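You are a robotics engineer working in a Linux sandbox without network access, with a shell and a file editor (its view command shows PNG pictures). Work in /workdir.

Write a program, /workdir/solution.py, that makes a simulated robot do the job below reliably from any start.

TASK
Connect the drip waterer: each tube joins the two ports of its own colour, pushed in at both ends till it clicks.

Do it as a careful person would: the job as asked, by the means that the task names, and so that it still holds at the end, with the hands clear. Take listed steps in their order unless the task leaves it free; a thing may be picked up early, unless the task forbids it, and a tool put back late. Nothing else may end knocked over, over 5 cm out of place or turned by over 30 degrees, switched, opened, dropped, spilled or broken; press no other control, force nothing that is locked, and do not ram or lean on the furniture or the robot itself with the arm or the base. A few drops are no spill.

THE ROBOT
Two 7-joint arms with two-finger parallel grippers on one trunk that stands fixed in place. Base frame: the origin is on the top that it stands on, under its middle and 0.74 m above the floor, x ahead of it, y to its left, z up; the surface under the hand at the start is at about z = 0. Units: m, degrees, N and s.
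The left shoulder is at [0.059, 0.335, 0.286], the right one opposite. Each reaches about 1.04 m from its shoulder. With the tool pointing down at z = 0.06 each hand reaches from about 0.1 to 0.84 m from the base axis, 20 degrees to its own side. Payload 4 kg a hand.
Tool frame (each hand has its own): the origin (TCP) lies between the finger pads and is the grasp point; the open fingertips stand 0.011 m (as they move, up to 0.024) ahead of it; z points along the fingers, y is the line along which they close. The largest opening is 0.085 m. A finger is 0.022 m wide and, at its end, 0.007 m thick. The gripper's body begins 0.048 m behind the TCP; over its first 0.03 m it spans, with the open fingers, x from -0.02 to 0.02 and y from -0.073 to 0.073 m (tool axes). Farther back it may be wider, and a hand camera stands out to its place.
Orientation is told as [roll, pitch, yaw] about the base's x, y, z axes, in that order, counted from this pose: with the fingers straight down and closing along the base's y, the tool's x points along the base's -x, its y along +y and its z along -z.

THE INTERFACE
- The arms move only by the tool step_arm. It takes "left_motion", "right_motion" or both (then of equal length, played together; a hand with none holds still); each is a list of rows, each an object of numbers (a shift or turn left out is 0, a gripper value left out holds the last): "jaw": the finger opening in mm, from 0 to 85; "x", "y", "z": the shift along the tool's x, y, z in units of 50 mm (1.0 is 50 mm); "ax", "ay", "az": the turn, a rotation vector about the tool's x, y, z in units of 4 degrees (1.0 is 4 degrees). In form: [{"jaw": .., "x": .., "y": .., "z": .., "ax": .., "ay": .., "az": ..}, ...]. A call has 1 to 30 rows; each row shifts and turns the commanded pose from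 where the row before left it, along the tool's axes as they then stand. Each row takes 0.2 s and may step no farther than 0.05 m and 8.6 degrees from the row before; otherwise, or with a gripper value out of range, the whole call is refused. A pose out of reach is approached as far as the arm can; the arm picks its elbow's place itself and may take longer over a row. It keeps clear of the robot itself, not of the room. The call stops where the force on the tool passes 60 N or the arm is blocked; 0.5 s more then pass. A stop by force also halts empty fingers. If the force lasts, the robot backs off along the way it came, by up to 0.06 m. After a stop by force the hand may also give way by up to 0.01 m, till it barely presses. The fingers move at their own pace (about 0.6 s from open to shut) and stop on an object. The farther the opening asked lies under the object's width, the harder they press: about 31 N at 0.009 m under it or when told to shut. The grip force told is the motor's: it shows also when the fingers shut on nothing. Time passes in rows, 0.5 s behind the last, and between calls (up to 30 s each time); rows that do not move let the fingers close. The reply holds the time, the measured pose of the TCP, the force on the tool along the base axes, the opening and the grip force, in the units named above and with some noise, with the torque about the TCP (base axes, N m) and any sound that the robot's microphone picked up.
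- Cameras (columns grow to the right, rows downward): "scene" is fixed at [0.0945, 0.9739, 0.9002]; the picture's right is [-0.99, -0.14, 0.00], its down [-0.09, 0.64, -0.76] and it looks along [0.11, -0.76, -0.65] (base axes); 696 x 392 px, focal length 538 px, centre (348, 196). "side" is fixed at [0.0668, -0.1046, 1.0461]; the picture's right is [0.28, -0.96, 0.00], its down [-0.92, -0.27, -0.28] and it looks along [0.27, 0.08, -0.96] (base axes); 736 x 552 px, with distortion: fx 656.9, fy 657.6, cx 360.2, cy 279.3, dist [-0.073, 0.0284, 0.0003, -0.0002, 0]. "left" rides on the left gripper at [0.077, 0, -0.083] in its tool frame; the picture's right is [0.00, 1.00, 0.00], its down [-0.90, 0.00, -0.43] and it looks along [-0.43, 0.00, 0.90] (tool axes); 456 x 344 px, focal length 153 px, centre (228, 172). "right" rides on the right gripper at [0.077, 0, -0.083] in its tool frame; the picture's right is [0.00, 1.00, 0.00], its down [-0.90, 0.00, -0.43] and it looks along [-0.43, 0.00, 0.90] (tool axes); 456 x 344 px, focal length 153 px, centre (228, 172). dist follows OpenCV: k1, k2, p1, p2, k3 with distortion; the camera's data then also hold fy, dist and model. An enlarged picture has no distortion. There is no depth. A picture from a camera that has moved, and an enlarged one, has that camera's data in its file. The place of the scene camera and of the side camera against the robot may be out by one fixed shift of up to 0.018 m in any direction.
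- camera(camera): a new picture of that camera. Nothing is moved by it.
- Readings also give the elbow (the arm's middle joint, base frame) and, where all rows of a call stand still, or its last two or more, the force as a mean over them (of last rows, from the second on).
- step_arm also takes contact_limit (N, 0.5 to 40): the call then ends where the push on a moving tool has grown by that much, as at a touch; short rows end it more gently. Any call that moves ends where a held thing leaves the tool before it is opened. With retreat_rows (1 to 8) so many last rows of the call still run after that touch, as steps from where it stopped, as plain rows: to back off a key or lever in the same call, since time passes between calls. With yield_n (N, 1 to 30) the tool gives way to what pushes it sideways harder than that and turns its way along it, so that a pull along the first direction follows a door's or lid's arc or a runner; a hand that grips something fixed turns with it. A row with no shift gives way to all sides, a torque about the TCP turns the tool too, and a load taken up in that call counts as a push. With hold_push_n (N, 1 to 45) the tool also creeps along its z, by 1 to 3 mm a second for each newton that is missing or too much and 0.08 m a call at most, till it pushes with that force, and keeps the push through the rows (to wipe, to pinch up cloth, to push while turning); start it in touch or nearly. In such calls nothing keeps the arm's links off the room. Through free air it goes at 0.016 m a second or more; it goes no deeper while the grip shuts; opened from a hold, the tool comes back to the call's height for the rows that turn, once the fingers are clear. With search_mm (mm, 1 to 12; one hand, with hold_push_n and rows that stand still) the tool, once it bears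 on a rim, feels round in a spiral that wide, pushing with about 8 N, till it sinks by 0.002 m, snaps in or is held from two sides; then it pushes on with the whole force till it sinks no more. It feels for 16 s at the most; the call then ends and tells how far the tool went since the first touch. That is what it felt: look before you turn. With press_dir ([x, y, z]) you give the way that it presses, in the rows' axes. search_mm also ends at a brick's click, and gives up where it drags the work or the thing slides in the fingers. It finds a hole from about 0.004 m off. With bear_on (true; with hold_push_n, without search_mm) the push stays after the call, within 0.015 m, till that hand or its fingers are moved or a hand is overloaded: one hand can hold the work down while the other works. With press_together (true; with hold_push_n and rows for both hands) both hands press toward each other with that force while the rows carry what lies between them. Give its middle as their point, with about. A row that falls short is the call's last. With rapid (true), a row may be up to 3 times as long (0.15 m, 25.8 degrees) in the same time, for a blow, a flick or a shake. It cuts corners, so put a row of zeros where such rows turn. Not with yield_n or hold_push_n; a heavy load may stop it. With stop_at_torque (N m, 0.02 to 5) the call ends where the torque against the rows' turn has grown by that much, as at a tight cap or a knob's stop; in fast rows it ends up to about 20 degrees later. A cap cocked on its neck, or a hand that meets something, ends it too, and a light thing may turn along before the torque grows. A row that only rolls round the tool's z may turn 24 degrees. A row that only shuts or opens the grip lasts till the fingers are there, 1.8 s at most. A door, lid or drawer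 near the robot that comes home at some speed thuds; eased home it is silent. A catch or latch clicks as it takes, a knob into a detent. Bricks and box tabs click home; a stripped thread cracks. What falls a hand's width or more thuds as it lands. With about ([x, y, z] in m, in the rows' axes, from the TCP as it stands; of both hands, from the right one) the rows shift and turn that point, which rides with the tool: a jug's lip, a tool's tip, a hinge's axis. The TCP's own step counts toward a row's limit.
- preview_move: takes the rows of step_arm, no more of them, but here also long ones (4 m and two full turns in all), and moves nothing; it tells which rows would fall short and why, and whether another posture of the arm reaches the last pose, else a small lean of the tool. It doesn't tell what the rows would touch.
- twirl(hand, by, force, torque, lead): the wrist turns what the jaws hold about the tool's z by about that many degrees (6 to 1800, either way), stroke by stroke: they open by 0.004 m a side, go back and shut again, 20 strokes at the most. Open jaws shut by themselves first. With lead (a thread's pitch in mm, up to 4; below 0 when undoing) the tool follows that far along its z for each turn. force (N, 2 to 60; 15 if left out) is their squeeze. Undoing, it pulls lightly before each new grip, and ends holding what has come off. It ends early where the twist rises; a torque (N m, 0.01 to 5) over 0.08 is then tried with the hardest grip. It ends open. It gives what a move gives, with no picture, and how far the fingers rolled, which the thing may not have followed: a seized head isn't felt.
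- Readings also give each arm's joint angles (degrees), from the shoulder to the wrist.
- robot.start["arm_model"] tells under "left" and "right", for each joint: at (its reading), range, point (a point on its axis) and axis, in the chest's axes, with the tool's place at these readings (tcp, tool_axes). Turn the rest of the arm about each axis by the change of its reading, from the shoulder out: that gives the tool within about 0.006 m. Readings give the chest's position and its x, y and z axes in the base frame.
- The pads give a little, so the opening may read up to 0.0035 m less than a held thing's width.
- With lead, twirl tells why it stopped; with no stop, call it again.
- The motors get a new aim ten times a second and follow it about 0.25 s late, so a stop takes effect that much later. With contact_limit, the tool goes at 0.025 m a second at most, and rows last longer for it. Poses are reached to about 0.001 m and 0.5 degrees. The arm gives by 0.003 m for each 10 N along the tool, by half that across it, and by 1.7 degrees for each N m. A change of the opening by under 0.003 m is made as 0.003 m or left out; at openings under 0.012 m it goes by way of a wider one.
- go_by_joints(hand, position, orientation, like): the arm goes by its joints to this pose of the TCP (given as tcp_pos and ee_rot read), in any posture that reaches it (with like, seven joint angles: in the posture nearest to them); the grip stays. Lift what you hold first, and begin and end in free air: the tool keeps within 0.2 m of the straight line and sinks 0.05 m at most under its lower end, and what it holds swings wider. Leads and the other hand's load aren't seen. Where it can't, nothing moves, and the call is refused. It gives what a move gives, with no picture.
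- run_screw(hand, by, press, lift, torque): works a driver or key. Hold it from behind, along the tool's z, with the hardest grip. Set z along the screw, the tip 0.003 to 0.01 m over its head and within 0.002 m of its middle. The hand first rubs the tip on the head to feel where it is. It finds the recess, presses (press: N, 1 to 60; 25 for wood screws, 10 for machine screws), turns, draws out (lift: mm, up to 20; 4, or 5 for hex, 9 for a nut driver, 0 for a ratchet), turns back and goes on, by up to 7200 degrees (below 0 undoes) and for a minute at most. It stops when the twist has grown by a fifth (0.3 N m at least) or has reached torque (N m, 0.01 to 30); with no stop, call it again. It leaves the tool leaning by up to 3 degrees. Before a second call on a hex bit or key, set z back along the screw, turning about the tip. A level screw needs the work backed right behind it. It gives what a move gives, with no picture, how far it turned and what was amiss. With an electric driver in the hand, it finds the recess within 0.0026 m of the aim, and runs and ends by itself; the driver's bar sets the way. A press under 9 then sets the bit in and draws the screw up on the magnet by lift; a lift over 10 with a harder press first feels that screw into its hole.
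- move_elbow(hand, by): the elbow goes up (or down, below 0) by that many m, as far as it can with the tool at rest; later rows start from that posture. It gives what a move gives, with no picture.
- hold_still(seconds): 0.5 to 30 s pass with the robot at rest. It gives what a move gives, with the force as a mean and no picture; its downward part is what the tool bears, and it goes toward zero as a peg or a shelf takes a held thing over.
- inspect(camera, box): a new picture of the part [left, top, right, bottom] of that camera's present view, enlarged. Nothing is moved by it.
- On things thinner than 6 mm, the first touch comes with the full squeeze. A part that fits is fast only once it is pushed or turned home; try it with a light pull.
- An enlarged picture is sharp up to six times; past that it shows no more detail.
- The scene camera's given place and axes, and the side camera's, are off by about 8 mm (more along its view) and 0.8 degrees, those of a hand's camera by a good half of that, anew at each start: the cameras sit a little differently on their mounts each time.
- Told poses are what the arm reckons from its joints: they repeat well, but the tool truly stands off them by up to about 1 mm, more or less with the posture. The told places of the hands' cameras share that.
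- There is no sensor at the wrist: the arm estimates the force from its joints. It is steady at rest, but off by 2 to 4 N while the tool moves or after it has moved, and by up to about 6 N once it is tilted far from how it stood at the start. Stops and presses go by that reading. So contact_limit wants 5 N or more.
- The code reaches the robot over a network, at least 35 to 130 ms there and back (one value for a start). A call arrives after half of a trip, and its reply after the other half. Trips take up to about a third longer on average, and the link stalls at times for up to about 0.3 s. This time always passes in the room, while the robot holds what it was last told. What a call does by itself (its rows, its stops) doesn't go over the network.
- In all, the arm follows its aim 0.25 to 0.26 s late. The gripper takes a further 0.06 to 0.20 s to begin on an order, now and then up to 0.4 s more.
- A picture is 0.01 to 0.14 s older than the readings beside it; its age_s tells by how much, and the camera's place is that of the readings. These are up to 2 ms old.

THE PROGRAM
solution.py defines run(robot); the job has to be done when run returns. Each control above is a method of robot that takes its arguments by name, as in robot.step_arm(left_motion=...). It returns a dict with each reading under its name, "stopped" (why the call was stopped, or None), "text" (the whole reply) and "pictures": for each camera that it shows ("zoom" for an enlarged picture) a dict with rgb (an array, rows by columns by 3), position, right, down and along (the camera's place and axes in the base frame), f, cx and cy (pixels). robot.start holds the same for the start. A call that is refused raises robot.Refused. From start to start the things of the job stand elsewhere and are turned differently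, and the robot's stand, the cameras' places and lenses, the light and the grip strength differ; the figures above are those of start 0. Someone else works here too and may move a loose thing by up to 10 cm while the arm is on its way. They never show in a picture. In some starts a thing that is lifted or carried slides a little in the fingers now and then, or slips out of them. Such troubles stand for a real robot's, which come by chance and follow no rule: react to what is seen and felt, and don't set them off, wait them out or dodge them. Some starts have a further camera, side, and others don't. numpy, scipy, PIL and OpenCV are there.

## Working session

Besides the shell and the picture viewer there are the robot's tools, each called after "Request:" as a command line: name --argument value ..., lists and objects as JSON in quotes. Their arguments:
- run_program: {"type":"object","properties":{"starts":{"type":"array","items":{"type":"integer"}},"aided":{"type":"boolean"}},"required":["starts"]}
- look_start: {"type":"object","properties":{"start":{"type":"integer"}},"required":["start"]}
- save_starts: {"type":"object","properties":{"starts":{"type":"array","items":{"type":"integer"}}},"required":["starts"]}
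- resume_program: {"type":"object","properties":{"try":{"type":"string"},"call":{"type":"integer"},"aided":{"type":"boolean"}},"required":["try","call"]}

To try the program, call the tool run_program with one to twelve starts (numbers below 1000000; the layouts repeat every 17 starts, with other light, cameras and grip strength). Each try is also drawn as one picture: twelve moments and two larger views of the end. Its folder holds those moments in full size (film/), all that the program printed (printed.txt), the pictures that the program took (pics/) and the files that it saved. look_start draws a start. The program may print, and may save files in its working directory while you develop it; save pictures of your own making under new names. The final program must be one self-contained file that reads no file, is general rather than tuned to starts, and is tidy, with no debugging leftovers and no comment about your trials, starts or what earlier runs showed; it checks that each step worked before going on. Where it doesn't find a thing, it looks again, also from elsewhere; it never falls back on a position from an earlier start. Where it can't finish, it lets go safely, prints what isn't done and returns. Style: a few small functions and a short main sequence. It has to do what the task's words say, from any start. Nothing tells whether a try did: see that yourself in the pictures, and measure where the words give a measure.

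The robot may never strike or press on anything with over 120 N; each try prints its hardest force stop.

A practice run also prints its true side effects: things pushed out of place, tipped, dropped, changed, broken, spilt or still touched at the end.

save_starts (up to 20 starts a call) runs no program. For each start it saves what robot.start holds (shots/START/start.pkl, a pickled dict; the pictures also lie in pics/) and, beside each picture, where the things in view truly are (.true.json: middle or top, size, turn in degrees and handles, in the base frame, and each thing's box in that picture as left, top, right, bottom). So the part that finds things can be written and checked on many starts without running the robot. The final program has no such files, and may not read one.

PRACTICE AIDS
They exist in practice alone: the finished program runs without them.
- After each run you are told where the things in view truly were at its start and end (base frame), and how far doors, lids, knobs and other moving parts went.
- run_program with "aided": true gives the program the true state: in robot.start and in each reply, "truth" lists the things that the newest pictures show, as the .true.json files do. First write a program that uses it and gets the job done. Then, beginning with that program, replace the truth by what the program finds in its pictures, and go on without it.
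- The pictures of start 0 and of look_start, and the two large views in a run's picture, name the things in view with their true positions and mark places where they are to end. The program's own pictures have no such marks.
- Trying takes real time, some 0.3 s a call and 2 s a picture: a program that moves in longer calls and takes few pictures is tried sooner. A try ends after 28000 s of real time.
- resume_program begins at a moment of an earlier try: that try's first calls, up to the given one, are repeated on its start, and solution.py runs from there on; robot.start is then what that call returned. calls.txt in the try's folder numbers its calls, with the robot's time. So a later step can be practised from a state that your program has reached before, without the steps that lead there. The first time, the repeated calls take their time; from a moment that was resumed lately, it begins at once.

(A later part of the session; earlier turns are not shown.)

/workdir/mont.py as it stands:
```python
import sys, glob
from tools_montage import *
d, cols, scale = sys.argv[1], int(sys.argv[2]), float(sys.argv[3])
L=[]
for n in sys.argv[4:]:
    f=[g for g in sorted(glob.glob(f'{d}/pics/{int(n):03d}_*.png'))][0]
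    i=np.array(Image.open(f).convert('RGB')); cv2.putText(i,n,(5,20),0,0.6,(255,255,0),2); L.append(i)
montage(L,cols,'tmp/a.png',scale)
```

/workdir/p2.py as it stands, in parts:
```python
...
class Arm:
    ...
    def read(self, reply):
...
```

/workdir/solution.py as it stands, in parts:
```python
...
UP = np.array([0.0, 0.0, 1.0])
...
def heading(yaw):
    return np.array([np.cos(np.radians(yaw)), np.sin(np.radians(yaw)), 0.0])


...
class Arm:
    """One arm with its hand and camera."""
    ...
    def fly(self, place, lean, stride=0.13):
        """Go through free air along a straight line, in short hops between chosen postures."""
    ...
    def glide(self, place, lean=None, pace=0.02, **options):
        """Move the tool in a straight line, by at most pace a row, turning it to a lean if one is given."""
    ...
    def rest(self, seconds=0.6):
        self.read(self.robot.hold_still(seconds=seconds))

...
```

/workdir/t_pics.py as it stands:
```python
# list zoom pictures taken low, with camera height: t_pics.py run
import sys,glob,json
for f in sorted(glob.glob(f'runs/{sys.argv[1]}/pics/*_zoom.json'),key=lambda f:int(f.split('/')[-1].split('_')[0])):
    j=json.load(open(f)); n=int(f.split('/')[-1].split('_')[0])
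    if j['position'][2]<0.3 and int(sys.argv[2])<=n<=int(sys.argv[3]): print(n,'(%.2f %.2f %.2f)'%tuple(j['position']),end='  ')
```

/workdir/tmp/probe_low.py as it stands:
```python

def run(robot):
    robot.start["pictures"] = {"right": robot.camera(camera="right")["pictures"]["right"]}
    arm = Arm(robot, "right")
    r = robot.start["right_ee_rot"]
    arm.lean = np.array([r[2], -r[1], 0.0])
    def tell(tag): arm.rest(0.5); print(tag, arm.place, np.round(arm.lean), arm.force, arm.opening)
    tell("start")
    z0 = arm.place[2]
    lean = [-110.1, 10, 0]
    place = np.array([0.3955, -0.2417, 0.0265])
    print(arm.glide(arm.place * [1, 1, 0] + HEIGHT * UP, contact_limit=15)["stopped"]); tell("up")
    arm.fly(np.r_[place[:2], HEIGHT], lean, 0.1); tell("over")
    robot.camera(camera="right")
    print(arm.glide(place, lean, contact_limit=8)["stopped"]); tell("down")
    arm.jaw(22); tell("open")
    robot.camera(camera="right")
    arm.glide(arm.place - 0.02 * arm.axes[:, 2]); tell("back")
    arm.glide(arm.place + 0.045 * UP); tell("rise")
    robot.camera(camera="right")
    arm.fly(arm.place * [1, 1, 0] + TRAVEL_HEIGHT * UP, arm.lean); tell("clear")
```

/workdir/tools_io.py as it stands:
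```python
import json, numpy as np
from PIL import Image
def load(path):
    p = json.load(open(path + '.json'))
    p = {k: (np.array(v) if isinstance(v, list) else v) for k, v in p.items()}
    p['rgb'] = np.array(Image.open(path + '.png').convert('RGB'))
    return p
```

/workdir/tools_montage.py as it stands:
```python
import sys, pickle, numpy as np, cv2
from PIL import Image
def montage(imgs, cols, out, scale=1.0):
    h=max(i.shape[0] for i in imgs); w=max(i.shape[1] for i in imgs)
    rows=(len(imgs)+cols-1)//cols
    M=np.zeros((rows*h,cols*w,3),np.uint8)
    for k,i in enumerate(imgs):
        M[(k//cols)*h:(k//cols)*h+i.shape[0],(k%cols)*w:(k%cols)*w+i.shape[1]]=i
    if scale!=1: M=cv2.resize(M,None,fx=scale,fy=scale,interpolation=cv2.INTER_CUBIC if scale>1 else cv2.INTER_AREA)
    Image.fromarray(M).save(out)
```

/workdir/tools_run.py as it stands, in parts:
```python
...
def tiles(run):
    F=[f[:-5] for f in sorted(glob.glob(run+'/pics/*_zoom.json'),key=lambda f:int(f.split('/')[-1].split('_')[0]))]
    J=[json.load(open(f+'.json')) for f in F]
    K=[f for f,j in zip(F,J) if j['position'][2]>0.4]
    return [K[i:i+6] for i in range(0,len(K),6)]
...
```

Request:
run_program --starts '[273,291,290,308,284,301,276,282,280,283,286,254]'

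```text
start 273: the program ran to its end; ended at 737 s after 507 calls; force stops 0; side effects: none; picture: runs/059_start273/film.png
truly, at the start (base frame, m): red tube middle [0.222, -0.002, 0.003]; red coupler middle [0.22, 0.277, 0.007], turned -2.0 degrees; red coupler middle [0.224, -0.282, 0.007], turned -2.0 degrees; blue tube middle [0.314, 0.079, 0.005]; blue coupler middle [0.286, 0.325, 0.007], turned -9.0 degrees; blue coupler middle [0.412, -0.14, 0.008], turned 134.0 degrees; green tube middle [0.305, -0.12, 0.004]; green coupler middle [0.336, 0.062, 0.007], turned -7.0 degrees; green coupler middle [0.275, -0.302, 0.007], turned -9.0 degrees; yellow tube middle [0.359, -0.189, 0.004]; yellow coupler middle [0.369, -0.035, 0.007], turned -17.0 degrees; yellow coupler middle [0.348, -0.343, 0.007], turned -7.0 degrees; white tube middle [0.368, 0.257, 0.004]; white coupler middle [0.357, 0.401, 0.007], turned 3.0 degrees; white coupler middle [0.378, 0.113, 0.007], turned 3.0 degrees; silver dragon planter middle [0.499, -0.298, 0.077], turned -107.0 degrees
truly, at the end (base frame, m): red tube middle [0.36, 0.139, 0.017]; red coupler middle [0.461, 0.35, 0.036], turned -78.0 degrees; red coupler middle [0.469, -0.055, 0.035], turned -3.0 degrees; blue tube middle [0.362, 0.116, 0.014]; blue coupler middle [0.477, 0.271, 0.036], turned 106.0 degrees; blue coupler middle [0.469, -0.015, 0.036], turned -83.0 degrees; green tube middle [0.362, -0.194, 0.017]; green coupler middle [0.469, -0.095, 0.036], turned 163.0 degrees; green coupler middle [0.415, -0.314, 0.036], turned -103.0 degrees; yellow tube middle [0.374, -0.179, 0.023]; yellow coupler middle [0.469, -0.135, 0.036], turned -160.0 degrees; yellow coupler middle [0.439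, -0.237, 0.036], turned -104.0 degrees; white tube middle [0.395, 0.077, 0.024]; white coupler middle [0.467, 0.144, 0.036], turned -94.0 degrees; white coupler middle [0.469, 0.025, 0.035], turned 86.0 degrees
                                                                                                                                                                                                                                                                                                                                                                                                                                                                                                                                                                                                                                                                                                                                                                                                                                                                                                                                                                                                                                                                                                                                                                                                                                                                                                                                                                                                                                                                                                                                                                                                                                                                                                                                                                                                                                                                                                                                                                                                                                                                                                                                                                                                                                                                            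                                                                                                                                                                                                                                                                             
Every tube has clicked home at both ends.

start 291: the program ran to its end; ended at 1083 s after 778 calls; force stops 0; side effects: none; picture: runs/059_start291/film.png
truly, at the start (base frame, m): red tube middle [0.286, 0.124, 0.003]; red coupler middle [0.341, 0.398, 0.007], turned -13.0 degrees; red coupler middle [0.231, -0.15, 0.007], turned -13.0 degrees; blue tube middle [0.414, -0.04, 0.003]; blue coupler middle [0.418, 0.209, 0.007], turned -3.0 degrees; blue coupler middle [0.409, -0.29, 0.007], turned -3.0 degrees; green tube middle [0.443, -0.046, 0.004]; green coupler middle [0.43, 0.138, 0.007], turned 3.0 degrees; green coupler middle [0.457, -0.23, 0.007], turned 3.0 degrees; yellow tube middle [0.378, -0.216, 0.004]; yellow coupler middle [0.375, -0.061, 0.007], turned 0.0 degrees; yellow coupler middle [0.382, -0.37, 0.007], turned 0.0 degrees; white tube middle [0.383, 0.171, 0.004]; white coupler middle [0.379, 0.315, 0.007], turned 0.0 degrees; white coupler middle [0.386, 0.027, 0.007], turned 0.0 degrees; water canister middle [0.607, 0.143, 0.083], turned -97.0 degrees
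truly, at the end (base frame, m): red tube middle [0.363, 0.146, 0.017]; red coupler middle [0.461, 0.355, 0.036], turned 101.0 degrees; red coupler middle [0.469, -0.055, 0.035], turned -21.0 degrees; blue tube middle [0.358, 0.122, 0.013]; blue coupler middle [0.465, 0.275, 0.036], turned -90.0 degrees; blue coupler middle [0.469, -0.015, 0.036], turned 70.0 degrees; green tube middle [0.434, -0.216, 0.021]; green coupler middle [0.469, -0.095, 0.036], turned -33.0 degrees; green coupler middle [0.551, -0.307, 0.036], turned -85.0 degrees; yellow tube middle [0.539, -0.332, 0.028]; yellow coupler middle [0.639, -0.428, 0.007], turned -115.0 degrees; yellow coupler middle [0.547, -0.227, 0.036], turned -85.0 degrees; white tube middle [0.404, 0.092, 0.027]; white coupler middle [0.482, 0.159, 0.036], turned -95.0 degrees; white coupler middle [0.469, 0.025, 0.035], turned -19.0 degrees
                                                                                                                                                                                                                                                                                                                                                                                                                                                                                                                                                                                                                                                                                                                                                                                                                                                                                                                                                                                                                                                                                                                                                                                                                                                                                                                                                                                                                                                                                                                                                           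                                                                                                                                                                                                                                                                                                                                                                                                                                                                                                                                                                                                                                                                                                                                                                                                                                                                                                                                                                                
Not done: the yellow tube is not plugged into the pump.

start 290: the program ran to its end; ended at 696 s after 488 calls; force stops 0; side effects: none; picture: runs/059_start290/film.png
truly, at the start (base frame, m): red tube middle [0.222, -0.002, 0.003]; red coupler middle [0.22, 0.277, 0.007], turned -2.0 degrees; red coupler middle [0.224, -0.282, 0.007], turned -2.0 degrees; blue tube middle [0.314, 0.079, 0.005]; blue coupler middle [0.286, 0.325, 0.007], turned -9.0 degrees; blue coupler middle [0.412, -0.14, 0.008], turned 134.0 degrees; green tube middle [0.305, -0.12, 0.004]; green coupler middle [0.336, 0.062, 0.007], turned -7.0 degrees; green coupler middle [0.275, -0.302, 0.007], turned -9.0 degrees; yellow tube middle [0.359, -0.189, 0.004]; yellow coupler middle [0.369, -0.035, 0.007], turned -17.0 degrees; yellow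 coupler middle [0.348, -0.343, 0.007], turned -7.0 degrees; white tube middle [0.368, 0.257, 0.004]; white coupler middle [0.357, 0.401, 0.007], turned 3.0 degrees; white coupler middle [0.378, 0.113, 0.007], turned 3.0 degrees; silver dragon planter middle [0.499, -0.298, 0.077], turned -107.0 degrees
truly, at the end (base frame, m): red tube middle [0.36, 0.139, 0.017]; red coupler middle [0.461, 0.35, 0.036], turned -77.0 degrees; red coupler middle [0.469, -0.055, 0.036], turned 29.0 degrees; blue tube middle [0.362, 0.116, 0.014]; blue coupler middle [0.477, 0.271, 0.036], turned 106.0 degrees; blue coupler middle [0.469, -0.015, 0.036], turned 26.0 degrees; green tube middle [0.362, -0.194, 0.018]; green coupler middle [0.469, -0.095, 0.035], turned 166.0 degrees; green coupler middle [0.415, -0.314, 0.036], turned -105.0 degrees; yellow tube middle [0.374, -0.179, 0.024]; yellow coupler middle [0.469, -0.135, 0.036], turned -172.0 degrees; yellow coupler middle [0.439, -0.237, 0.036], turned -110.0 degrees; white tube middle [0.394, 0.078, 0.025]; white coupler middle [0.467, 0.144, 0.036], turned -96.0 degrees; white coupler middle [0.469, 0.025, 0.036], turned 89.0 degrees
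                                                                                                                                                                                                                                                                                                                                                                                                                                                                                                                                                                                                                                                                                                                                                                                                                                                                                                                                                                                                                                                                                                                                                                                                                                                                                                                                                                                                                                                                                                                                                                                                                                                                                                                                                                                                                                                                                                                                                                                                                                                                                                                                                                                                                                                                                                                                                                                                                                                                                                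                                                         
Every tube has clicked home at both ends.

start 308: the program ran to its end; ended at 1038 s after 742 calls; force stops 0; side effects: none; picture: runs/059_start308/film.png
truly, at the start (base frame, m): red tube middle [0.286, 0.124, 0.003]; red coupler middle [0.341, 0.398, 0.007], turned -13.0 degrees; red coupler middle [0.231, -0.15, 0.007], turned -13.0 degrees; blue tube middle [0.414, -0.04, 0.003]; blue coupler middle [0.418, 0.209, 0.007], turned -3.0 degrees; blue coupler middle [0.409, -0.29, 0.007], turned -3.0 degrees; green tube middle [0.443, -0.046, 0.004]; green coupler middle [0.43, 0.138, 0.007], turned 3.0 degrees; green coupler middle [0.457, -0.23, 0.007], turned 3.0 degrees; yellow tube middle [0.378, -0.216, 0.004]; yellow coupler middle [0.375, -0.061, 0.007], turned 0.0 degrees; yellow coupler middle [0.382, -0.37, 0.007], turned 0.0 degrees; white tube middle [0.383, 0.171, 0.004]; white coupler middle [0.379, 0.315, 0.007], turned 0.0 degrees; white coupler middle [0.386, 0.027, 0.007], turned 0.0 degrees; water canister middle [0.607, 0.143, 0.083], turned -97.0 degrees
truly, at the end (base frame, m): red tube middle [0.364, 0.146, 0.017]; red coupler middle [0.461, 0.355, 0.036], turned 102.0 degrees; red coupler middle [0.469, -0.055, 0.036], turned 27.0 degrees; blue tube middle [0.358, 0.121, 0.013]; blue coupler middle [0.465, 0.275, 0.036], turned -92.0 degrees; blue coupler middle [0.469, -0.015, 0.036], turned 19.0 degrees; green tube middle [0.434, -0.216, 0.021]; green coupler middle [0.469, -0.095, 0.036], turned -64.0 degrees; green coupler middle [0.552, -0.308, 0.036], turned -86.0 degrees; yellow tube middle [0.548, -0.336, 0.017]; yellow coupler middle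 [0.653, -0.431, 0.008], turned -134.0 degrees; yellow coupler middle [0.549, -0.228, 0.036], turned -87.0 degrees; white tube middle [0.404, 0.092, 0.028]; white coupler middle [0.482, 0.158, 0.036], turned -94.0 degrees; white coupler middle [0.469, 0.025, 0.036], turned 21.0 degrees
                                                                                                                                                                                                                                                                                                                                                                                                                                                                                                                                                                                                                                                                                                                                                                                                                                                                                                                                                                                                                                                                                                                                                                                                                                                                                                                                                                                                                                                                                                                                                                                                                                                                                                                                                                                                                                                                                                                                                                                                                                                                                                                                                                                                 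                                                                                                                                                                                                                                                                                                                                          
Not done: the yellow tube is not plugged into the pump.

start 284: the program ran to its end; ended at 967 s after 620 calls; force stops 0; side effects: none; picture: runs/059_start284/film.png
truly, at the start (base frame, m): red tube middle [0.249, 0.138, 0.004]; red coupler middle [0.247, 0.416, 0.007], turned 4.0 degrees; red coupler middle [0.261, -0.139, 0.007], turned 30.0 degrees; blue tube middle [0.252, -0.029, 0.003]; blue coupler middle [0.287, 0.212, 0.007], turned 1.0 degrees; blue coupler middle [0.215, -0.27, 0.007], turned -2.0 degrees; green tube middle [0.376, -0.072, 0.004]; green coupler middle [0.338, 0.109, 0.007], turned 8.0 degrees; green coupler middle [0.417, -0.251, 0.007], turned 10.0 degrees; yellow tube middle [0.341, -0.188, 0.004]; yellow coupler middle [0.276, -0.05, 0.007], turned 31.0 degrees; yellow coupler middle [0.375, -0.338, 0.007], turned 3.0 degrees; white tube middle [0.373, 0.227, 0.004]; white coupler middle [0.349, 0.37, 0.007], turned 8.0 degrees; white coupler middle [0.396, 0.084, 0.007], turned 8.0 degrees; water canister middle [0.578, 0.129, 0.083], turned -103.0 degrees
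truly, at the end (base frame, m): red tube middle [0.381, 0.152, 0.017]; red coupler middle [0.49, 0.36, 0.036], turned -91.0 degrees; red coupler middle [0.469, -0.055, 0.036], turned 2.0 degrees; blue tube middle [0.373, 0.134, 0.013]; blue coupler middle [0.494, 0.28, 0.036], turned 103.0 degrees; blue coupler middle [0.469, -0.015, 0.035], turned 21.0 degrees; green tube middle [0.405, -0.217, 0.02]; green coupler middle [0.469, -0.095, 0.036], turned 175.0 degrees; green coupler middle [0.496, -0.326, 0.036], turned -91.0 degrees; yellow tube middle [0.406, -0.203, 0.024]; yellow coupler middle [0.469, -0.135, 0.036], turned -107.0 degrees; yellow coupler middle [0.499, -0.246, 0.036], turned -86.0 degrees; white tube middle [0.392, 0.091, 0.025]; white coupler middle [0.455, 0.158, 0.036], turned -107.0 degrees; white coupler middle [0.469, 0.025, 0.036], turned -77.0 degrees
                                                                                                                                                                                                                                                                                                                                                                                                                                                                                                                                                                                                                                                                                                                                                                                                                                                                                                                                                                                                                                                                                                                                                                                                                                                                                                                                                                                                                                                                                                                                                                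                                                                                                                                                                                                                                                                                                                                                                                                                                                                                                                                                                                                                                                                                                                                                                                                                                                                                                                                                                                         
Every tube has clicked home at both ends.

start 301: the program ran to its end; ended at 942 s after 620 calls; force stops 0; side effects: none; picture: runs/059_start301/film.png
truly, at the start (base frame, m): red tube middle [0.249, 0.138, 0.004]; red coupler middle [0.246, 0.416, 0.007], turned 4.0 degrees; red coupler middle [0.261, -0.138, 0.007], turned 30.0 degrees; blue tube middle [0.252, -0.029, 0.003]; blue coupler middle [0.287, 0.213, 0.007], turned 1.0 degrees; blue coupler middle [0.215, -0.27, 0.007], turned -2.0 degrees; green tube middle [0.376, -0.071, 0.004]; green coupler middle [0.338, 0.109, 0.007], turned 8.0 degrees; green coupler middle [0.417, -0.251, 0.007], turned 10.0 degrees; yellow tube middle [0.341, -0.188, 0.004]; yellow coupler middle [0.276, -0.05, 0.007], turned 31.0 degrees; yellow coupler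 middle [0.375, -0.338, 0.007], turned 3.0 degrees; white tube middle [0.373, 0.227, 0.004]; white coupler middle [0.349, 0.37, 0.007], turned 8.0 degrees; white coupler middle [0.396, 0.085, 0.007], turned 8.0 degrees; water canister middle [0.578, 0.129, 0.083], turned -103.0 degrees
truly, at the end (base frame, m): red tube middle [0.381, 0.152, 0.017]; red coupler middle [0.49, 0.36, 0.036], turned -93.0 degrees; red coupler middle [0.469, -0.055, 0.036], turned -81.0 degrees; blue tube middle [0.373, 0.135, 0.013]; blue coupler middle [0.494, 0.28, 0.036], turned 103.0 degrees; blue coupler middle [0.469, -0.015, 0.036], turned 18.0 degrees; green tube middle [0.405, -0.217, 0.02]; green coupler middle [0.469, -0.095, 0.036], turned -174.0 degrees; green coupler middle [0.496, -0.326, 0.036], turned -89.0 degrees; yellow tube middle [0.406, -0.203, 0.023]; yellow coupler middle [0.469, -0.135, 0.036], turned -168.0 degrees; yellow coupler middle [0.499, -0.246, 0.036], turned -87.0 degrees; white tube middle [0.392, 0.091, 0.025]; white coupler middle [0.455, 0.158, 0.036], turned -107.0 degrees; white coupler middle [0.469, 0.025, 0.036], turned -85.0 degrees
                                                                                                                                                                                                                                                                                                                                                                                                                                                                                                                                                                                                                                                                                                                                                                                                                                                                                                                                                                                                                                                                                                                                                                                                                                                              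                                                                                                                                                                                                                                                                                                                                                                                                                                                                                                                                                                                                                                                                                                                                                                                                                                                                                                                                                                                                                                                                                                                                                                                                                                                                                           
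Every tube has clicked home at both ends.

start 276: the program ran to its end; ended at 777 s after 533 calls; force stops 0; side effects: none; picture: runs/059_start276/film.png
truly, at the start (base frame, m): red tube middle [0.235, -0.008, 0.003]; red coupler middle [0.217, 0.271, 0.007], turned 2.0 degrees; red coupler middle [0.252, -0.287, 0.007], turned 1.0 degrees; blue tube middle [0.395, 0.083, 0.006]; blue coupler middle [0.329, 0.317, 0.008], turned 117.0 degrees; blue coupler middle [0.447, -0.156, 0.008], turned 112.0 degrees; green tube middle [0.347, -0.22, 0.004]; green coupler middle [0.305, -0.041, 0.007], turned 12.0 degrees; green coupler middle [0.391, -0.4, 0.007], turned 12.0 degrees; yellow tube middle [0.412, -0.128, 0.004]; yellow coupler middle [0.417, 0.026, 0.007], turned 1.0 degrees; yellow coupler middle [0.408, -0.282, 0.007], turned -1.0 degrees; white tube middle [0.366, 0.242, 0.004]; white coupler middle [0.384, 0.383, 0.007], turned 0.0 degrees; white coupler middle [0.335, 0.102, 0.007], turned -9.0 degrees; silver dragon planter middle [0.544, -0.293, 0.077], turned -90.0 degrees
truly, at the end (base frame, m): red tube middle [0.337, 0.132, 0.015]; red coupler middle [0.409, 0.351, 0.036], turned -75.0 degrees; red coupler middle [0.469, -0.055, 0.035], turned -7.0 degrees; blue tube middle [0.359, 0.091, 0.021]; blue coupler middle [0.431, 0.274, 0.036], turned -80.0 degrees; blue coupler middle [0.469, -0.015, 0.036], turned -20.0 degrees; green tube middle [0.391, -0.215, 0.025]; green coupler middle [0.469, -0.095, 0.035], turned -156.0 degrees; green coupler middle [0.468, -0.333, 0.036], turned -85.0 degrees; yellow tube middle [0.396, -0.185, 0.018]; yellow coupler middle [0.469, -0.135, 0.036], turned -89.0 degrees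; yellow coupler middle [0.468, -0.253, 0.036], turned 88.0 degrees; white tube middle [0.379, 0.08, 0.026]; white coupler middle [0.429, 0.151, 0.036], turned -98.0 degrees; white coupler middle [0.469, 0.025, 0.036], turned 82.0 degrees
                                                                                                                                                                                                                                                                                                                                                                                                                                                                                                                                                                                                                                                                                                                                                                                                                                                                                                                                                                                                                                                                                                                                                                                                                                                                                                                                                                                                                                                                                                                                                                                                                                                                                                                                                                                                                                                                                                                                                                                                                                                                                                                                                                                                                                                 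                                                                                                                                                                                                                                                                                                        
Every tube has clicked home at both ends.

start 282: the program ran to its end; ended at 810 s after 547 calls; force stops 0; side effects: none; picture: runs/059_start282/film.png
truly, at the start (base frame, m): red tube middle [0.254, 0.12, 0.003]; red coupler middle [0.245, 0.399, 0.007], turned 0.0 degrees; red coupler middle [0.263, -0.16, 0.007], turned 0.0 degrees; blue tube middle [0.293, 0.045, 0.003]; blue coupler middle [0.29, 0.295, 0.007], turned -1.0 degrees; blue coupler middle [0.295, -0.204, 0.007], turned -2.0 degrees; green tube middle [0.374, -0.111, 0.004]; green coupler middle [0.43, 0.065, 0.007], turned -19.0 degrees; green coupler middle [0.318, -0.287, 0.007], turned -20.0 degrees; yellow tube middle [0.386, -0.242, 0.004]; yellow coupler middle [0.364, -0.089, 0.008], turned 97.0 degrees; yellow coupler middle [0.407, -0.395, 0.007], turned 6.0 degrees; white tube middle [0.364, 0.156, 0.004]; white coupler middle [0.348, 0.299, 0.007], turned 5.0 degrees; white coupler middle [0.378, 0.012, 0.007], turned 5.0 degrees; silver dragon planter middle [0.588, -0.269, 0.077], turned -89.0 degrees
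truly, at the end (base frame, m): red tube middle [0.371, 0.15, 0.017]; red coupler middle [0.47, 0.361, 0.036], turned -128.0 degrees; red coupler middle [0.469, -0.055, 0.036], turned 18.0 degrees; blue tube middle [0.364, 0.132, 0.013]; blue coupler middle [0.476, 0.281, 0.036], turned 106.0 degrees; blue coupler middle [0.469, -0.015, 0.035], turned 21.0 degrees; green tube middle [0.411, -0.214, 0.024]; green coupler middle [0.469, -0.095, 0.036], turned -90.0 degrees; green coupler middle [0.513, -0.311, 0.036], turned -83.0 degrees; yellow tube middle [0.415, -0.201, 0.02]; yellow coupler middle [0.469, -0.135, 0.036], turned 164.0 degrees; yellow coupler middle [0.511, -0.231, 0.036], turned -77.0 degrees; white tube middle [0.401, 0.093, 0.025]; white coupler middle [0.474, 0.157, 0.036], turned -106.0 degrees; white coupler middle [0.469, 0.025, 0.035], turned -5.0 degrees
                                                                                                                                                                                                                                                                                                                                                                                                                                                                                                                                                                                                                                                                                                                                                                                                                                                                                                                                                                                                                                                                                                                                                                                                                                                                                                                                                                                                                                                                                                                                                               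                                                                                                                                                                                                                                                                                                                                                                                                                                                                                                                                                                                                                                                                                                                                                                                                                                                                                                                                                                                          
Every tube has clicked home at both ends.

start 280: the program ran to its end; ended at 826 s after 565 calls; force stops 0; side effects: none; picture: runs/059_start280/film.png
truly, at the start (base frame, m): red tube middle [0.278, 0.136, 0.003]; red coupler middle [0.225, 0.41, 0.007], turned 12.0 degrees; red coupler middle [0.296, -0.142, 0.007], turned -8.0 degrees; blue tube middle [0.262, -0.067, 0.003]; blue coupler middle [0.262, 0.182, 0.007], turned -2.0 degrees; blue coupler middle [0.262, -0.317, 0.007], turned -2.0 degrees; green tube middle [0.381, -0.145, 0.004]; green coupler middle [0.318, 0.028, 0.007], turned 21.0 degrees; green coupler middle [0.445, -0.317, 0.007], turned 22.0 degrees; yellow tube middle [0.365, -0.189, 0.006]; yellow coupler middle [0.408, -0.041, 0.008], turned 68.0 degrees; yellow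 coupler middle [0.348, -0.342, 0.007], turned -7.0 degrees; white tube middle [0.395, 0.09, 0.004]; white coupler middle [0.36, 0.23, 0.007], turned 9.0 degrees; white coupler middle [0.43, -0.051, 0.007], turned 7.0 degrees; water canister middle [0.601, 0.134, 0.083], turned -94.0 degrees
truly, at the end (base frame, m): red tube middle [0.368, 0.128, 0.015]; red coupler middle [0.482, 0.341, 0.036], turned -67.0 degrees; red coupler middle [0.469, -0.055, 0.035], turned -77.0 degrees; blue tube middle [0.38, 0.124, 0.015]; blue coupler middle [0.514, 0.268, 0.035], turned 121.0 degrees; blue coupler middle [0.469, -0.015, 0.036], turned 92.0 degrees; green tube middle [0.403, -0.215, 0.025]; green coupler middle [0.469, -0.095, 0.036], turned -53.0 degrees; green coupler middle [0.497, -0.322, 0.036], turned -95.0 degrees; yellow tube middle [0.408, -0.201, 0.02]; yellow coupler middle [0.469, -0.135, 0.036], turned 176.0 degrees; yellow coupler middle [0.502, -0.242, 0.036], turned -80.0 degrees; white tube middle [0.399, 0.081, 0.024]; white coupler middle [0.475, 0.142, 0.036], turned -100.0 degrees; white coupler middle [0.469, 0.025, 0.036], turned 10.0 degrees
                                                                                                                                                                                                                                                                                                                                                                                                                                                                                                                                                                                                                                                                                                                                                                                                                                                                                                                                                                                                                                                                                                                                                                                                                                                         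                                                                                                                                                                                                                                                                                                                                                                                                                                                                                                                                                                                                                                                                                                                                                                                                                                                                                                                                                                                                                                                                                                                                                                                                                                                                                                
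Every tube has clicked home at both ends.

start 283: the program ran to its end; ended at 929 s after 617 calls; force stops 0; side effects: none; picture: runs/059_start283/film.png
truly, at the start (base frame, m): red tube middle [0.209, 0.078, 0.003]; red coupler middle [0.182, 0.356, 0.007], turned 4.0 degrees; red coupler middle [0.236, -0.2, 0.007], turned 3.0 degrees; blue tube middle [0.371, 0.011, 0.003]; blue coupler middle [0.327, 0.257, 0.007], turned 8.0 degrees; blue coupler middle [0.415, -0.234, 0.007], turned 8.0 degrees; green tube middle [0.43, -0.236, 0.004]; green coupler middle [0.409, -0.053, 0.007], turned 5.0 degrees; green coupler middle [0.451, -0.42, 0.007], turned 5.0 degrees; yellow tube middle [0.46, -0.077, 0.004]; yellow coupler middle [0.438, 0.076, 0.007], turned 7.0 degrees; yellow coupler middle [0.482, -0.23, 0.007], turned 7.0 degrees; white tube middle [0.364, 0.243, 0.004]; white coupler middle [0.353, 0.387, 0.007], turned 3.0 degrees; white coupler middle [0.374, 0.099, 0.007], turned 3.0 degrees; silver dragon planter middle [0.582, -0.281, 0.077], turned -97.0 degrees
truly, at the end (base frame, m): red tube middle [0.368, 0.147, 0.017]; red coupler middle [0.469, 0.353, 0.036], turned -91.0 degrees; red coupler middle [0.469, -0.055, 0.036], turned -12.0 degrees; blue tube middle [0.36, 0.13, 0.013]; blue coupler middle [0.469, 0.273, 0.036], turned -94.0 degrees; blue coupler middle [0.469, -0.015, 0.036], turned 13.0 degrees; green tube middle [0.405, -0.21, 0.017]; green coupler middle [0.469, -0.095, 0.036], turned 175.0 degrees; green coupler middle [0.502, -0.312, 0.036], turned -91.0 degrees; yellow tube middle [0.412, -0.195, 0.022]; yellow coupler middle [0.469, -0.135, 0.036], turned 29.0 degrees; yellow coupler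 middle [0.511, -0.233, 0.036], turned 83.0 degrees; white tube middle [0.411, 0.085, 0.025]; white coupler middle [0.498, 0.149, 0.036], turned -176.0 degrees; white coupler middle [0.469, 0.025, 0.036], turned 26.0 degrees
                                                                                                                                                                                                                                                                                                                                                                                                                                                                                                                                                                                                                                                                                                                                                                                                                                                                                                                                                                                                                                                                                                                                                                                                                                                                                                                                                                                                                                                                                                                                                                                                                                                                                                                                                                                                                                                                                                                                                                                                                                                                                                                                                                                                                                                               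                                                                                                                                                                                                                                                                                          
Every tube has clicked home at both ends.

start 286: the program ran to its end; ended at 797 s after 531 calls; force stops 0; side effects: none; picture: runs/059_start286/film.png
truly, at the start (base frame, m): red tube middle [0.233, -0.074, 0.003]; red coupler middle [0.228, 0.206, 0.007], turned -1.0 degrees; red coupler middle [0.238, -0.353, 0.007], turned -1.0 degrees; blue tube middle [0.358, 0.05, 0.005]; blue coupler middle [0.307, 0.295, 0.007], turned 4.0 degrees; blue coupler middle [0.435, -0.185, 0.008], turned 116.0 degrees; green tube middle [0.286, -0.078, 0.004]; green coupler middle [0.318, 0.104, 0.007], turned -11.0 degrees; green coupler middle [0.256, -0.259, 0.007], turned -11.0 degrees; yellow tube middle [0.371, -0.204, 0.004]; yellow coupler middle [0.423, -0.059, 0.007], turned -31.0 degrees; yellow coupler middle [0.32, -0.35, 0.007], turned -23.0 degrees; white tube middle [0.434, 0.263, 0.004]; white coupler middle [0.413, 0.406, 0.007], turned 7.0 degrees; white coupler middle [0.454, 0.12, 0.007], turned 7.0 degrees; water canister middle [0.596, 0.158, 0.083], turned -89.0 degrees
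truly, at the end (base frame, m): red tube middle [0.367, 0.142, 0.016]; red coupler middle [0.474, 0.349, 0.035], turned -84.0 degrees; red coupler middle [0.469, -0.055, 0.036], turned -35.0 degrees; blue tube middle [0.368, 0.115, 0.014]; blue coupler middle [0.488, 0.27, 0.035], turned 114.0 degrees; blue coupler middle [0.469, -0.015, 0.036], turned -81.0 degrees; green tube middle [0.387, -0.212, 0.023]; green coupler middle [0.469, -0.095, 0.035], turned -162.0 degrees; green coupler middle [0.465, -0.32, 0.036], turned -85.0 degrees; yellow tube middle [0.388, -0.195, 0.019]; yellow coupler middle [0.469, -0.135, 0.036], turned -103.0 degrees; yellow coupler middle [0.463, -0.241, 0.036], turned -84.0 degrees; white tube middle [0.398, 0.085, 0.026]; white coupler middle [0.47, 0.156, 0.036], turned -89.0 degrees; white coupler middle [0.469, 0.025, 0.035], turned 16.0 degrees
                                                                                                                                                                                                                                                                                                                                                                                                                                                                                                                                                                                                                                                                                                                                                                                                                                                                                                                                                                                                                                                                                                                                                                                                                                                                                                                                                                                                                                                                                                                                                             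                                                                                                                                                                                                                                                                                                                                                                                                                                                                                                                                                                                                                                                                                                                                                                                                                                                                                                                                                                                            
Every tube has clicked home at both ends.

start 254: the program ran to its end; ended at 936 s after 591 calls; force stops 0; side effects: none; picture: runs/059_start254/film.png
truly, at the start (base frame, m): red tube middle [0.241, 0.073, 0.003]; red coupler middle [0.268, 0.351, 0.007], turned -8.0 degrees; red coupler middle [0.194, -0.202, 0.007], turned -8.0 degrees; blue tube middle [0.239, -0.018, 0.006]; blue coupler middle [0.213, 0.23, 0.007], turned 110.0 degrees; blue coupler middle [0.272, -0.264, 0.007], turned 4.0 degrees; green tube middle [0.369, -0.248, 0.004]; green coupler middle [0.333, -0.067, 0.007], turned 10.0 degrees; green coupler middle [0.405, -0.429, 0.007], turned 10.0 degrees; yellow tube middle [0.439, -0.145, 0.004]; yellow coupler middle [0.451, 0.009, 0.007], turned -6.0 degrees; yellow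 coupler middle [0.426, -0.299, 0.007], turned -6.0 degrees; white tube middle [0.241, 0.11, 0.006]; white coupler middle [0.309, 0.237, 0.007], turned 131.0 degrees; white coupler middle [0.177, -0.018, 0.007], turned -23.0 degrees; water canister middle [0.555, 0.14, 0.083], turned -94.0 degrees
truly, at the end (base frame, m): red tube middle [0.418, 0.161, 0.021]; red coupler middle [0.554, 0.371, 0.036], turned -82.0 degrees; red coupler middle [0.469, -0.054, 0.036], turned -80.0 degrees; blue tube middle [0.418, 0.132, 0.027]; blue coupler middle [0.564, 0.291, 0.036], turned 98.0 degrees; blue coupler middle [0.469, -0.015, 0.036], turned 12.0 degrees; green tube middle [0.466, -0.213, 0.026]; green coupler middle [0.469, -0.095, 0.036], turned -164.0 degrees; green coupler middle [0.603, -0.269, 0.036], turned -62.0 degrees; yellow tube middle [0.456, -0.203, 0.019]; yellow coupler middle [0.469, -0.135, 0.036], turned -122.0 degrees; yellow coupler middle [0.568, -0.197, 0.036], turned -56.0 degrees; white tube middle [0.384, 0.07, 0.022]; white coupler middle [0.43, 0.15, 0.036], turned -97.0 degrees; white coupler middle [0.469, 0.025, 0.036], turned 78.0 degrees
                                                                                                                                                                                                                                                                                                                                                                                                                                                                                                                                                                                                                                                                                                                                                                                                                                                                                                                                                                                                                                                                                                                                                                                                                                                    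                                                                                                                                                                                                                                                                                                                                                                                                                                                                                                                                                                                                                                                                                                                                                                                                                                                                                                                                                                                                                                                                                                                                                                                                                                                                                                     
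Every tube has clicked home at both ends.
```

```bash
cd /workdir && for s in 291 308; do echo "== $s"; grep -E "^connect|^shift|Setback|come out|reseat|     >|nudge from|SOMEONE|rest at|traced|no plan for yellow|caged|route" runs/059_start$s/printed.txt | cut -c1-135 | head -34; done; python - <<'E'
exec(open('tools_run.py').read().split("if __name__")[0])
print([t[0].split('/')[-1][:-5] for t in tiles('runs/059_start291')])
E
```

```text
== 291
   nudge from [  0.5655  -0.2324 -13.1724] to [ 0.557  -0.2692  2.8276] [-193.   -7.    0.]
connect white [0.3873 0.0283] to pump right [-90.  16.   0.] 
connect white [0.3651 0.237 ] to canister left [79. 28.  0.] 
connect blue [0.4178 0.2079] to left planter left [89. 16. -8.] 
   rest at [ 0.34 -0.14] -84
shift blue [ 0.3997 -0.16  ] -84 right [ 0.3997 -0.16  ] [-84.  10.   0.] 22 0.0051
connect blue [ 0.34 -0.14] to pump right [-84.  16.   0.] regrip
   caged 0.5 -1.4 0 0.87
connect yellow [ 0.3815 -0.3689] to right planter right [-90.  22.   0.] 
connect yellow [ 0.3681 -0.0417] to pump left [91. 16.  0.] 
connect green [ 0.456  -0.2291] to right planter right [-85.  10.   8.] 
     > None pop [ 0.5158 -0.3002  0.1054] [1.7 0.2 1.1] 585.2
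The yellow tube has come out of the pump.
   traced [('yellow', ([ 0.6436, -0.4329]), -42)]
   no plan for yellow [ 0.6436 -0.4329] -42 pump left  None
   no plan for yellow [ 0.6436 -0.4329] -42 pump right  None
   rest at [ 0.4  -0.08] 62
shift green [ 0.4499 -0.0466] 62 left [ 0.4499 -0.0466] [ 62.  20. -15.] 22 0
     > stopped in row 4 (left hand): the held thing left the tool; the commanded pose i None [ 0.4364 -0.0548  0.0871] [-0.8 -0.7 -2.6]
Setback: the tube is caught or has slipped out
   no plan for yellow [ 0.6387 -0.4289] -36 pump left  None
   no plan for yellow [ 0.6387 -0.4289] -36 pump right  None
   rest at [ 0.4  -0.08] 71
shift green [ 0.4523 -0.0393] 71 left [ 0.4523 -0.0393] [ 71.  20. -15.] 22 0
     > stopped in row 3 (left hand): the held thing left the tool; the commanded pose i None [ 0.4433 -0.0484  0.0691] [-1.2  2.4 -3.3]
Setback: the tube is caught or has slipped out
   no plan for yellow [ 0.6387 -0.4288] -37 pump left  None
   no plan for yellow [ 0.6387 -0.4288] -37 pump right  None
   rest at [ 0.4  -0.06] 80
shift green [ 0.4411 -0.03  ] 80 left [ 0.4411 -0.03  ] [ 80.  20. -15.] 22 0
     > stopped in row 4 (left hand): the force on the tool changed by as much as was as None [ 0.398  -0.068   0.0426] [ 0.6  0.7 -0.2]
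connect green [ 0.4  -0.06] to pump left [80. 16.  0.] regrip
     > stopped in row 1 (left hand): the force on the tool changed by as much as was as None [ 0.3984 -0.0679  0.0374] [0.2 1.2 2.1] 75
   caged 0.5 5.4 2 0.79
== 308
   nudge from [  0.5677  -0.2326 -13.0006] to [ 0.5593 -0.2694  2.9994] [-193.   -7.    0.]
connect white [0.3873 0.0272] to pump right [-91.  16.   0.] 
connect white [0.3642 0.2334] to canister left [77. 28.  0.] 
connect blue [0.42   0.2083] to left planter left [88. 16. -8.] 
   rest at [ 0.34 -0.14] -83
shift blue [ 0.4028 -0.1608] -83 right [ 0.4028 -0.1608] [-83.  10.   0.] 22 0.0051
connect blue [ 0.34 -0.14] to pump right [-83.  16.   0.] regrip
   caged 1.0 -0.2 0 0.88
connect yellow [ 0.3822 -0.3708] to right planter right [-89.  22.   0.] 
connect yellow [ 0.3686 -0.0412] to pump left [92. 16.  0.] 
connect green [ 0.4585 -0.2292] to right planter right [-85.  10.   8.] 
     > None pop [ 0.5199 -0.3052  0.1049] [ 1.4  0.9 -0.6] 592.4
The yellow tube has come out of the pump.
   traced [('yellow', ([ 0.6662, -0.4436]), -38)]
   no plan for yellow [ 0.6662 -0.4436] -38 pump left  None
   no plan for yellow [ 0.6662 -0.4436] -38 pump right  None
   rest at [ 0.38 -0.12] 117
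shift green [ 0.4559 -0.0545] 57 right [ 0.4262 -0.112 ] [-118.  -10.    0.] 13 0
   traced [('yellow', ([ 0.6661, -0.4442]), -43)]
   no plan for yellow [ 0.6661 -0.4442] -43 pump left  None
   no plan for yellow [ 0.6661 -0.4442] -43 pump right  None
connect green [ 0.3948 -0.1039] to pump left [74. 16.  0.] 
     > stopped in row 6 (left hand): the force on the tool changed by as much as was as None [ 0.4492 -0.0945  0.0548] [0.3 0.1 0. ] 75
   traced [('yellow', ([ 0.6674, -0.4436]), -38)]
   no plan for yellow [ 0.6674 -0.4436] -38 pump left  None
   no plan for yellow [ 0.6674 -0.4436] -38 pump right  None
connect red [0.3422 0.3968] to left planter left [78. 16.  8.] 
   traced [('yellow', ([ 0.6673, -0.4437]), -38)]
   no plan for yellow [ 0.6673 -0.4437] -38 pump left  None
   no plan for yellow [ 0.6673 -0.4437] -38 pump right  None
connect red [ 0.2387 -0.1172] to pump right [-102.   22.    0.] 
   traced [('yellow', ([ 0.6652, -0.4438]), -43)]
   no plan for yellow [ 0.6652 -0.4438] -43 pump left  None
   no plan for yellow [ 0.6652 -0.4438] -43 pump right  None
['007', '042', '114', '159', '208', '252', '311', '354', '401', '447', '455', '464', '495', '522', '555', '563', '572', '613', '621', '630', '673', '720', '728', '737', '749', '757', '766', '780', '788', '797', '809', '817', '826']
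```

```bash
cd /workdir && python tools_run.py runs/059_start291 3 2 6 8 9 11 -1
```

```text
(no output)
```

View /workdir/tmp/a.png

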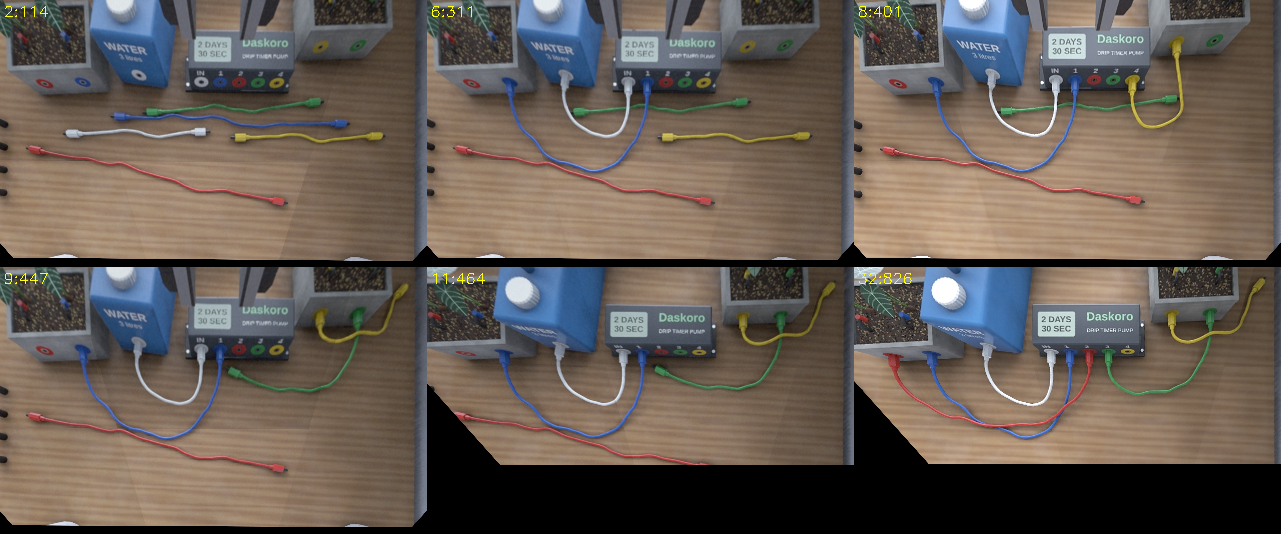

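```bash
cd /workdir && python t_pics.py 059_start291 402 446; echo; grep -n "order" runs/059_start291/printed.txt | sed -n '1p;6p' | tr -d "',"; python mont.py runs/059_start291 3 0.6 $(python t_pics.py 059_start291 402 446 | grep -oE '[0-9]+ \(' | tr -d ' (' | head -3)
```

```text
415 (0.44 -0.14 0.16)  423 (0.44 -0.13 0.10)  429 (0.42 -0.28 0.11)  430 (0.42 -0.28 0.11)  
12:   order [w b y g r] {wg: 1 yg: 1 yb: 1 gy: 2 gb: 1 bw: 2 bg: 1}
73:   order [g y r] {yg: 1}
```

View /workdir/tmp/a.png

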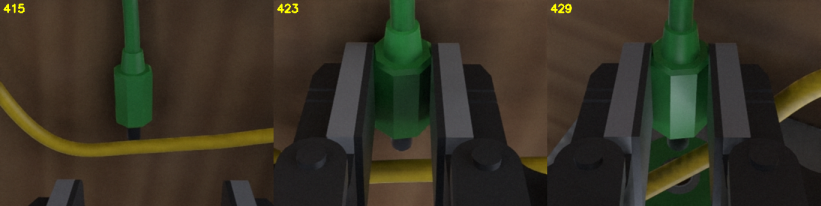

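```bash
cd /workdir && awk '$2>570 && $2<590' runs/059_start291/calls.txt; sed -n '/connect green \[ 0.456/,/pop/p' runs/059_start291/printed.txt; cat build.sh; cat tmp/probe_low.py | head -3 >/dev/null
```

```text
375 571.2 s step_arm
376 572.3 s hold_still
377 573.6 s step_arm
378 573.7 s inspect
379 578.8 s step_arm
380 583.2 s go_by_joints
381 585.2 s go_by_joints
382 588.0 s step_arm
383 589.2 s hold_still
384 589.3 s inspect
connect green [ 0.456  -0.2291] to right planter right [-85.  10.   8.] 
   close [-0.5306  1.7056] -0.6 0.93
   grip 0.0151 [-0.4  0.3  0.1] [2.2 1.3 2.7]
   hold [-0.1  0.4 -0.7 -7.   0.7] 0.83
     > None pop [ 0.5158 -0.3002  0.1054] [1.7 0.2 1.1] 585.2
cat p1.py dbg.py p2.py p3.py > solution.py
```

```bash
cd /workdir && cat > tmp/probe_stem.py <<'E'

def run(robot):
    robot.start["pictures"] = {"right": robot.camera(camera="right")["pictures"]["right"]}
    arm = Arm(robot, "right")
    arm.lean = np.array([-85.6, 10, 8.0])
    def tell(tag):
        arm.rest(0.5); print(tag, arm.place, np.round(arm.lean), arm.force, arm.opening); robot.camera(camera="right")
    tell("start")
    if BACK:
        print(arm.glide(arm.place - BACK * heading(arm.lean[0]) + 0.004 * UP, contact_limit=8)["stopped"]); tell("back")
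    print(arm.glide(arm.place * [1, 1, 0] + 0.065 * UP, contact_limit=15)["stopped"]); tell("half")
    print(arm.glide(arm.place * [1, 1, 0] + 0.105 * UP, contact_limit=15)["stopped"]); tell("up")
    arm.fly(np.array([0.48, -0.26, 0.105]), [-45, 10, 0], 0.1); tell("way")
    arm.fly(np.array([0.5158, -0.3002, 0.105]), [3, 12, 0], 0.1); tell("over")
E
sh build.sh; cp solution.py tmp/dbg_now.py; (cat tmp/dbg_now.py tmp/probe_stem.py; echo "BACK = 0.025") > solution.py
```

```text
(no output)
```

Request:
resume_program --try "059_start291" --call 378

```text
start 291: the program ran to its end; ended at 594 s after 18 calls; force stops 0; side effects: dw tube green b is still touched; picture: runs/060_start291/film.png
truly, at the start (base frame, m): red tube middle [0.286, 0.124, 0.003]; red coupler middle [0.341, 0.398, 0.007], turned -13.0 degrees; red coupler middle [0.231, -0.15, 0.007], turned -13.0 degrees; blue tube middle [0.414, -0.04, 0.003]; blue coupler middle [0.418, 0.209, 0.007], turned -3.0 degrees; blue coupler middle [0.409, -0.29, 0.007], turned -3.0 degrees; green tube middle [0.443, -0.046, 0.004]; green coupler middle [0.43, 0.138, 0.007], turned 3.0 degrees; green coupler middle [0.457, -0.23, 0.007], turned 3.0 degrees; yellow tube middle [0.378, -0.216, 0.004]; yellow coupler middle [0.375, -0.061, 0.007], turned 0.0 degrees; yellow coupler middle [0.382, -0.37, 0.007], turned 0.0 degrees; white tube middle [0.383, 0.171, 0.004]; white coupler middle [0.379, 0.315, 0.007], turned 0.0 degrees; white coupler middle [0.386, 0.027, 0.007], turned 0.0 degrees; water canister middle [0.607, 0.143, 0.083], turned -97.0 degrees
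truly, at the end (base frame, m): red tube middle [0.286, 0.124, 0.003]; red coupler middle [0.341, 0.398, 0.007], turned -13.0 degrees; red coupler middle [0.231, -0.15, 0.007], turned -14.0 degrees; blue tube middle [0.357, 0.125, 0.014]; blue coupler middle [0.465, 0.275, 0.036], turned -90.0 degrees; blue coupler middle [0.469, -0.015, 0.035], turned -1.0 degrees; green tube middle [0.435, -0.189, 0.03]; green coupler middle [0.424, -0.014, 0.007], turned -158.0 degrees; green coupler middle [0.525, -0.3, 0.083], turned -75.0 degrees; yellow tube middle [0.437, -0.205, 0.023]; yellow coupler middle [0.469, -0.135, 0.036], turned -165.0 degrees; yellow coupler middle [0.548, -0.228, 0.036], turned -78.0 degrees; white tube middle [0.404, 0.092, 0.027]; white coupler middle [0.482, 0.159, 0.036], turned -95.0 degrees; white coupler middle [0.469, 0.025, 0.035], turned -19.0 degrees; silver dragon planter middle [0.625, -0.264, 0.077], turned -87.0 degrees
start [ 0.4517 -0.2219  0.029 ] [-86.  10.   8.] [2.3 1.3 2.6] 0.0151
None
back [ 0.4496 -0.1971  0.0331] [-86.  10.   8.] [1.9 0.4 1. ] 0.0151
None
half [ 0.4496 -0.1967  0.0648] [-86.  10.   8.] [ 1.   0.9 -0.6] 0.0151
None
up [ 0.4497 -0.1963  0.1053] [-86.  10.   8.] [0.8 0.9 0.6] 0.0151
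way [ 0.4797 -0.2597  0.1048] [-45.  10.   0.] [0.  0.8 1.2] 0.0151
over [ 0.5163 -0.2999  0.1047] [ 3. 12.  0.] [0.1 0.5 0.4] 0.0151
```

```bash
cd /workdir && python mont.py runs/060_start291 3 0.9 $(ls runs/060_start291/pics/*_right.png | sed 's/.*\///; s/_.*//' | sort -n | tail -6); cp tmp/a.png tmp/b.png; (cat tmp/dbg_now.py tmp/probe_stem.py; echo "BACK = 0") > solution.py
```

```text
(no output)
```

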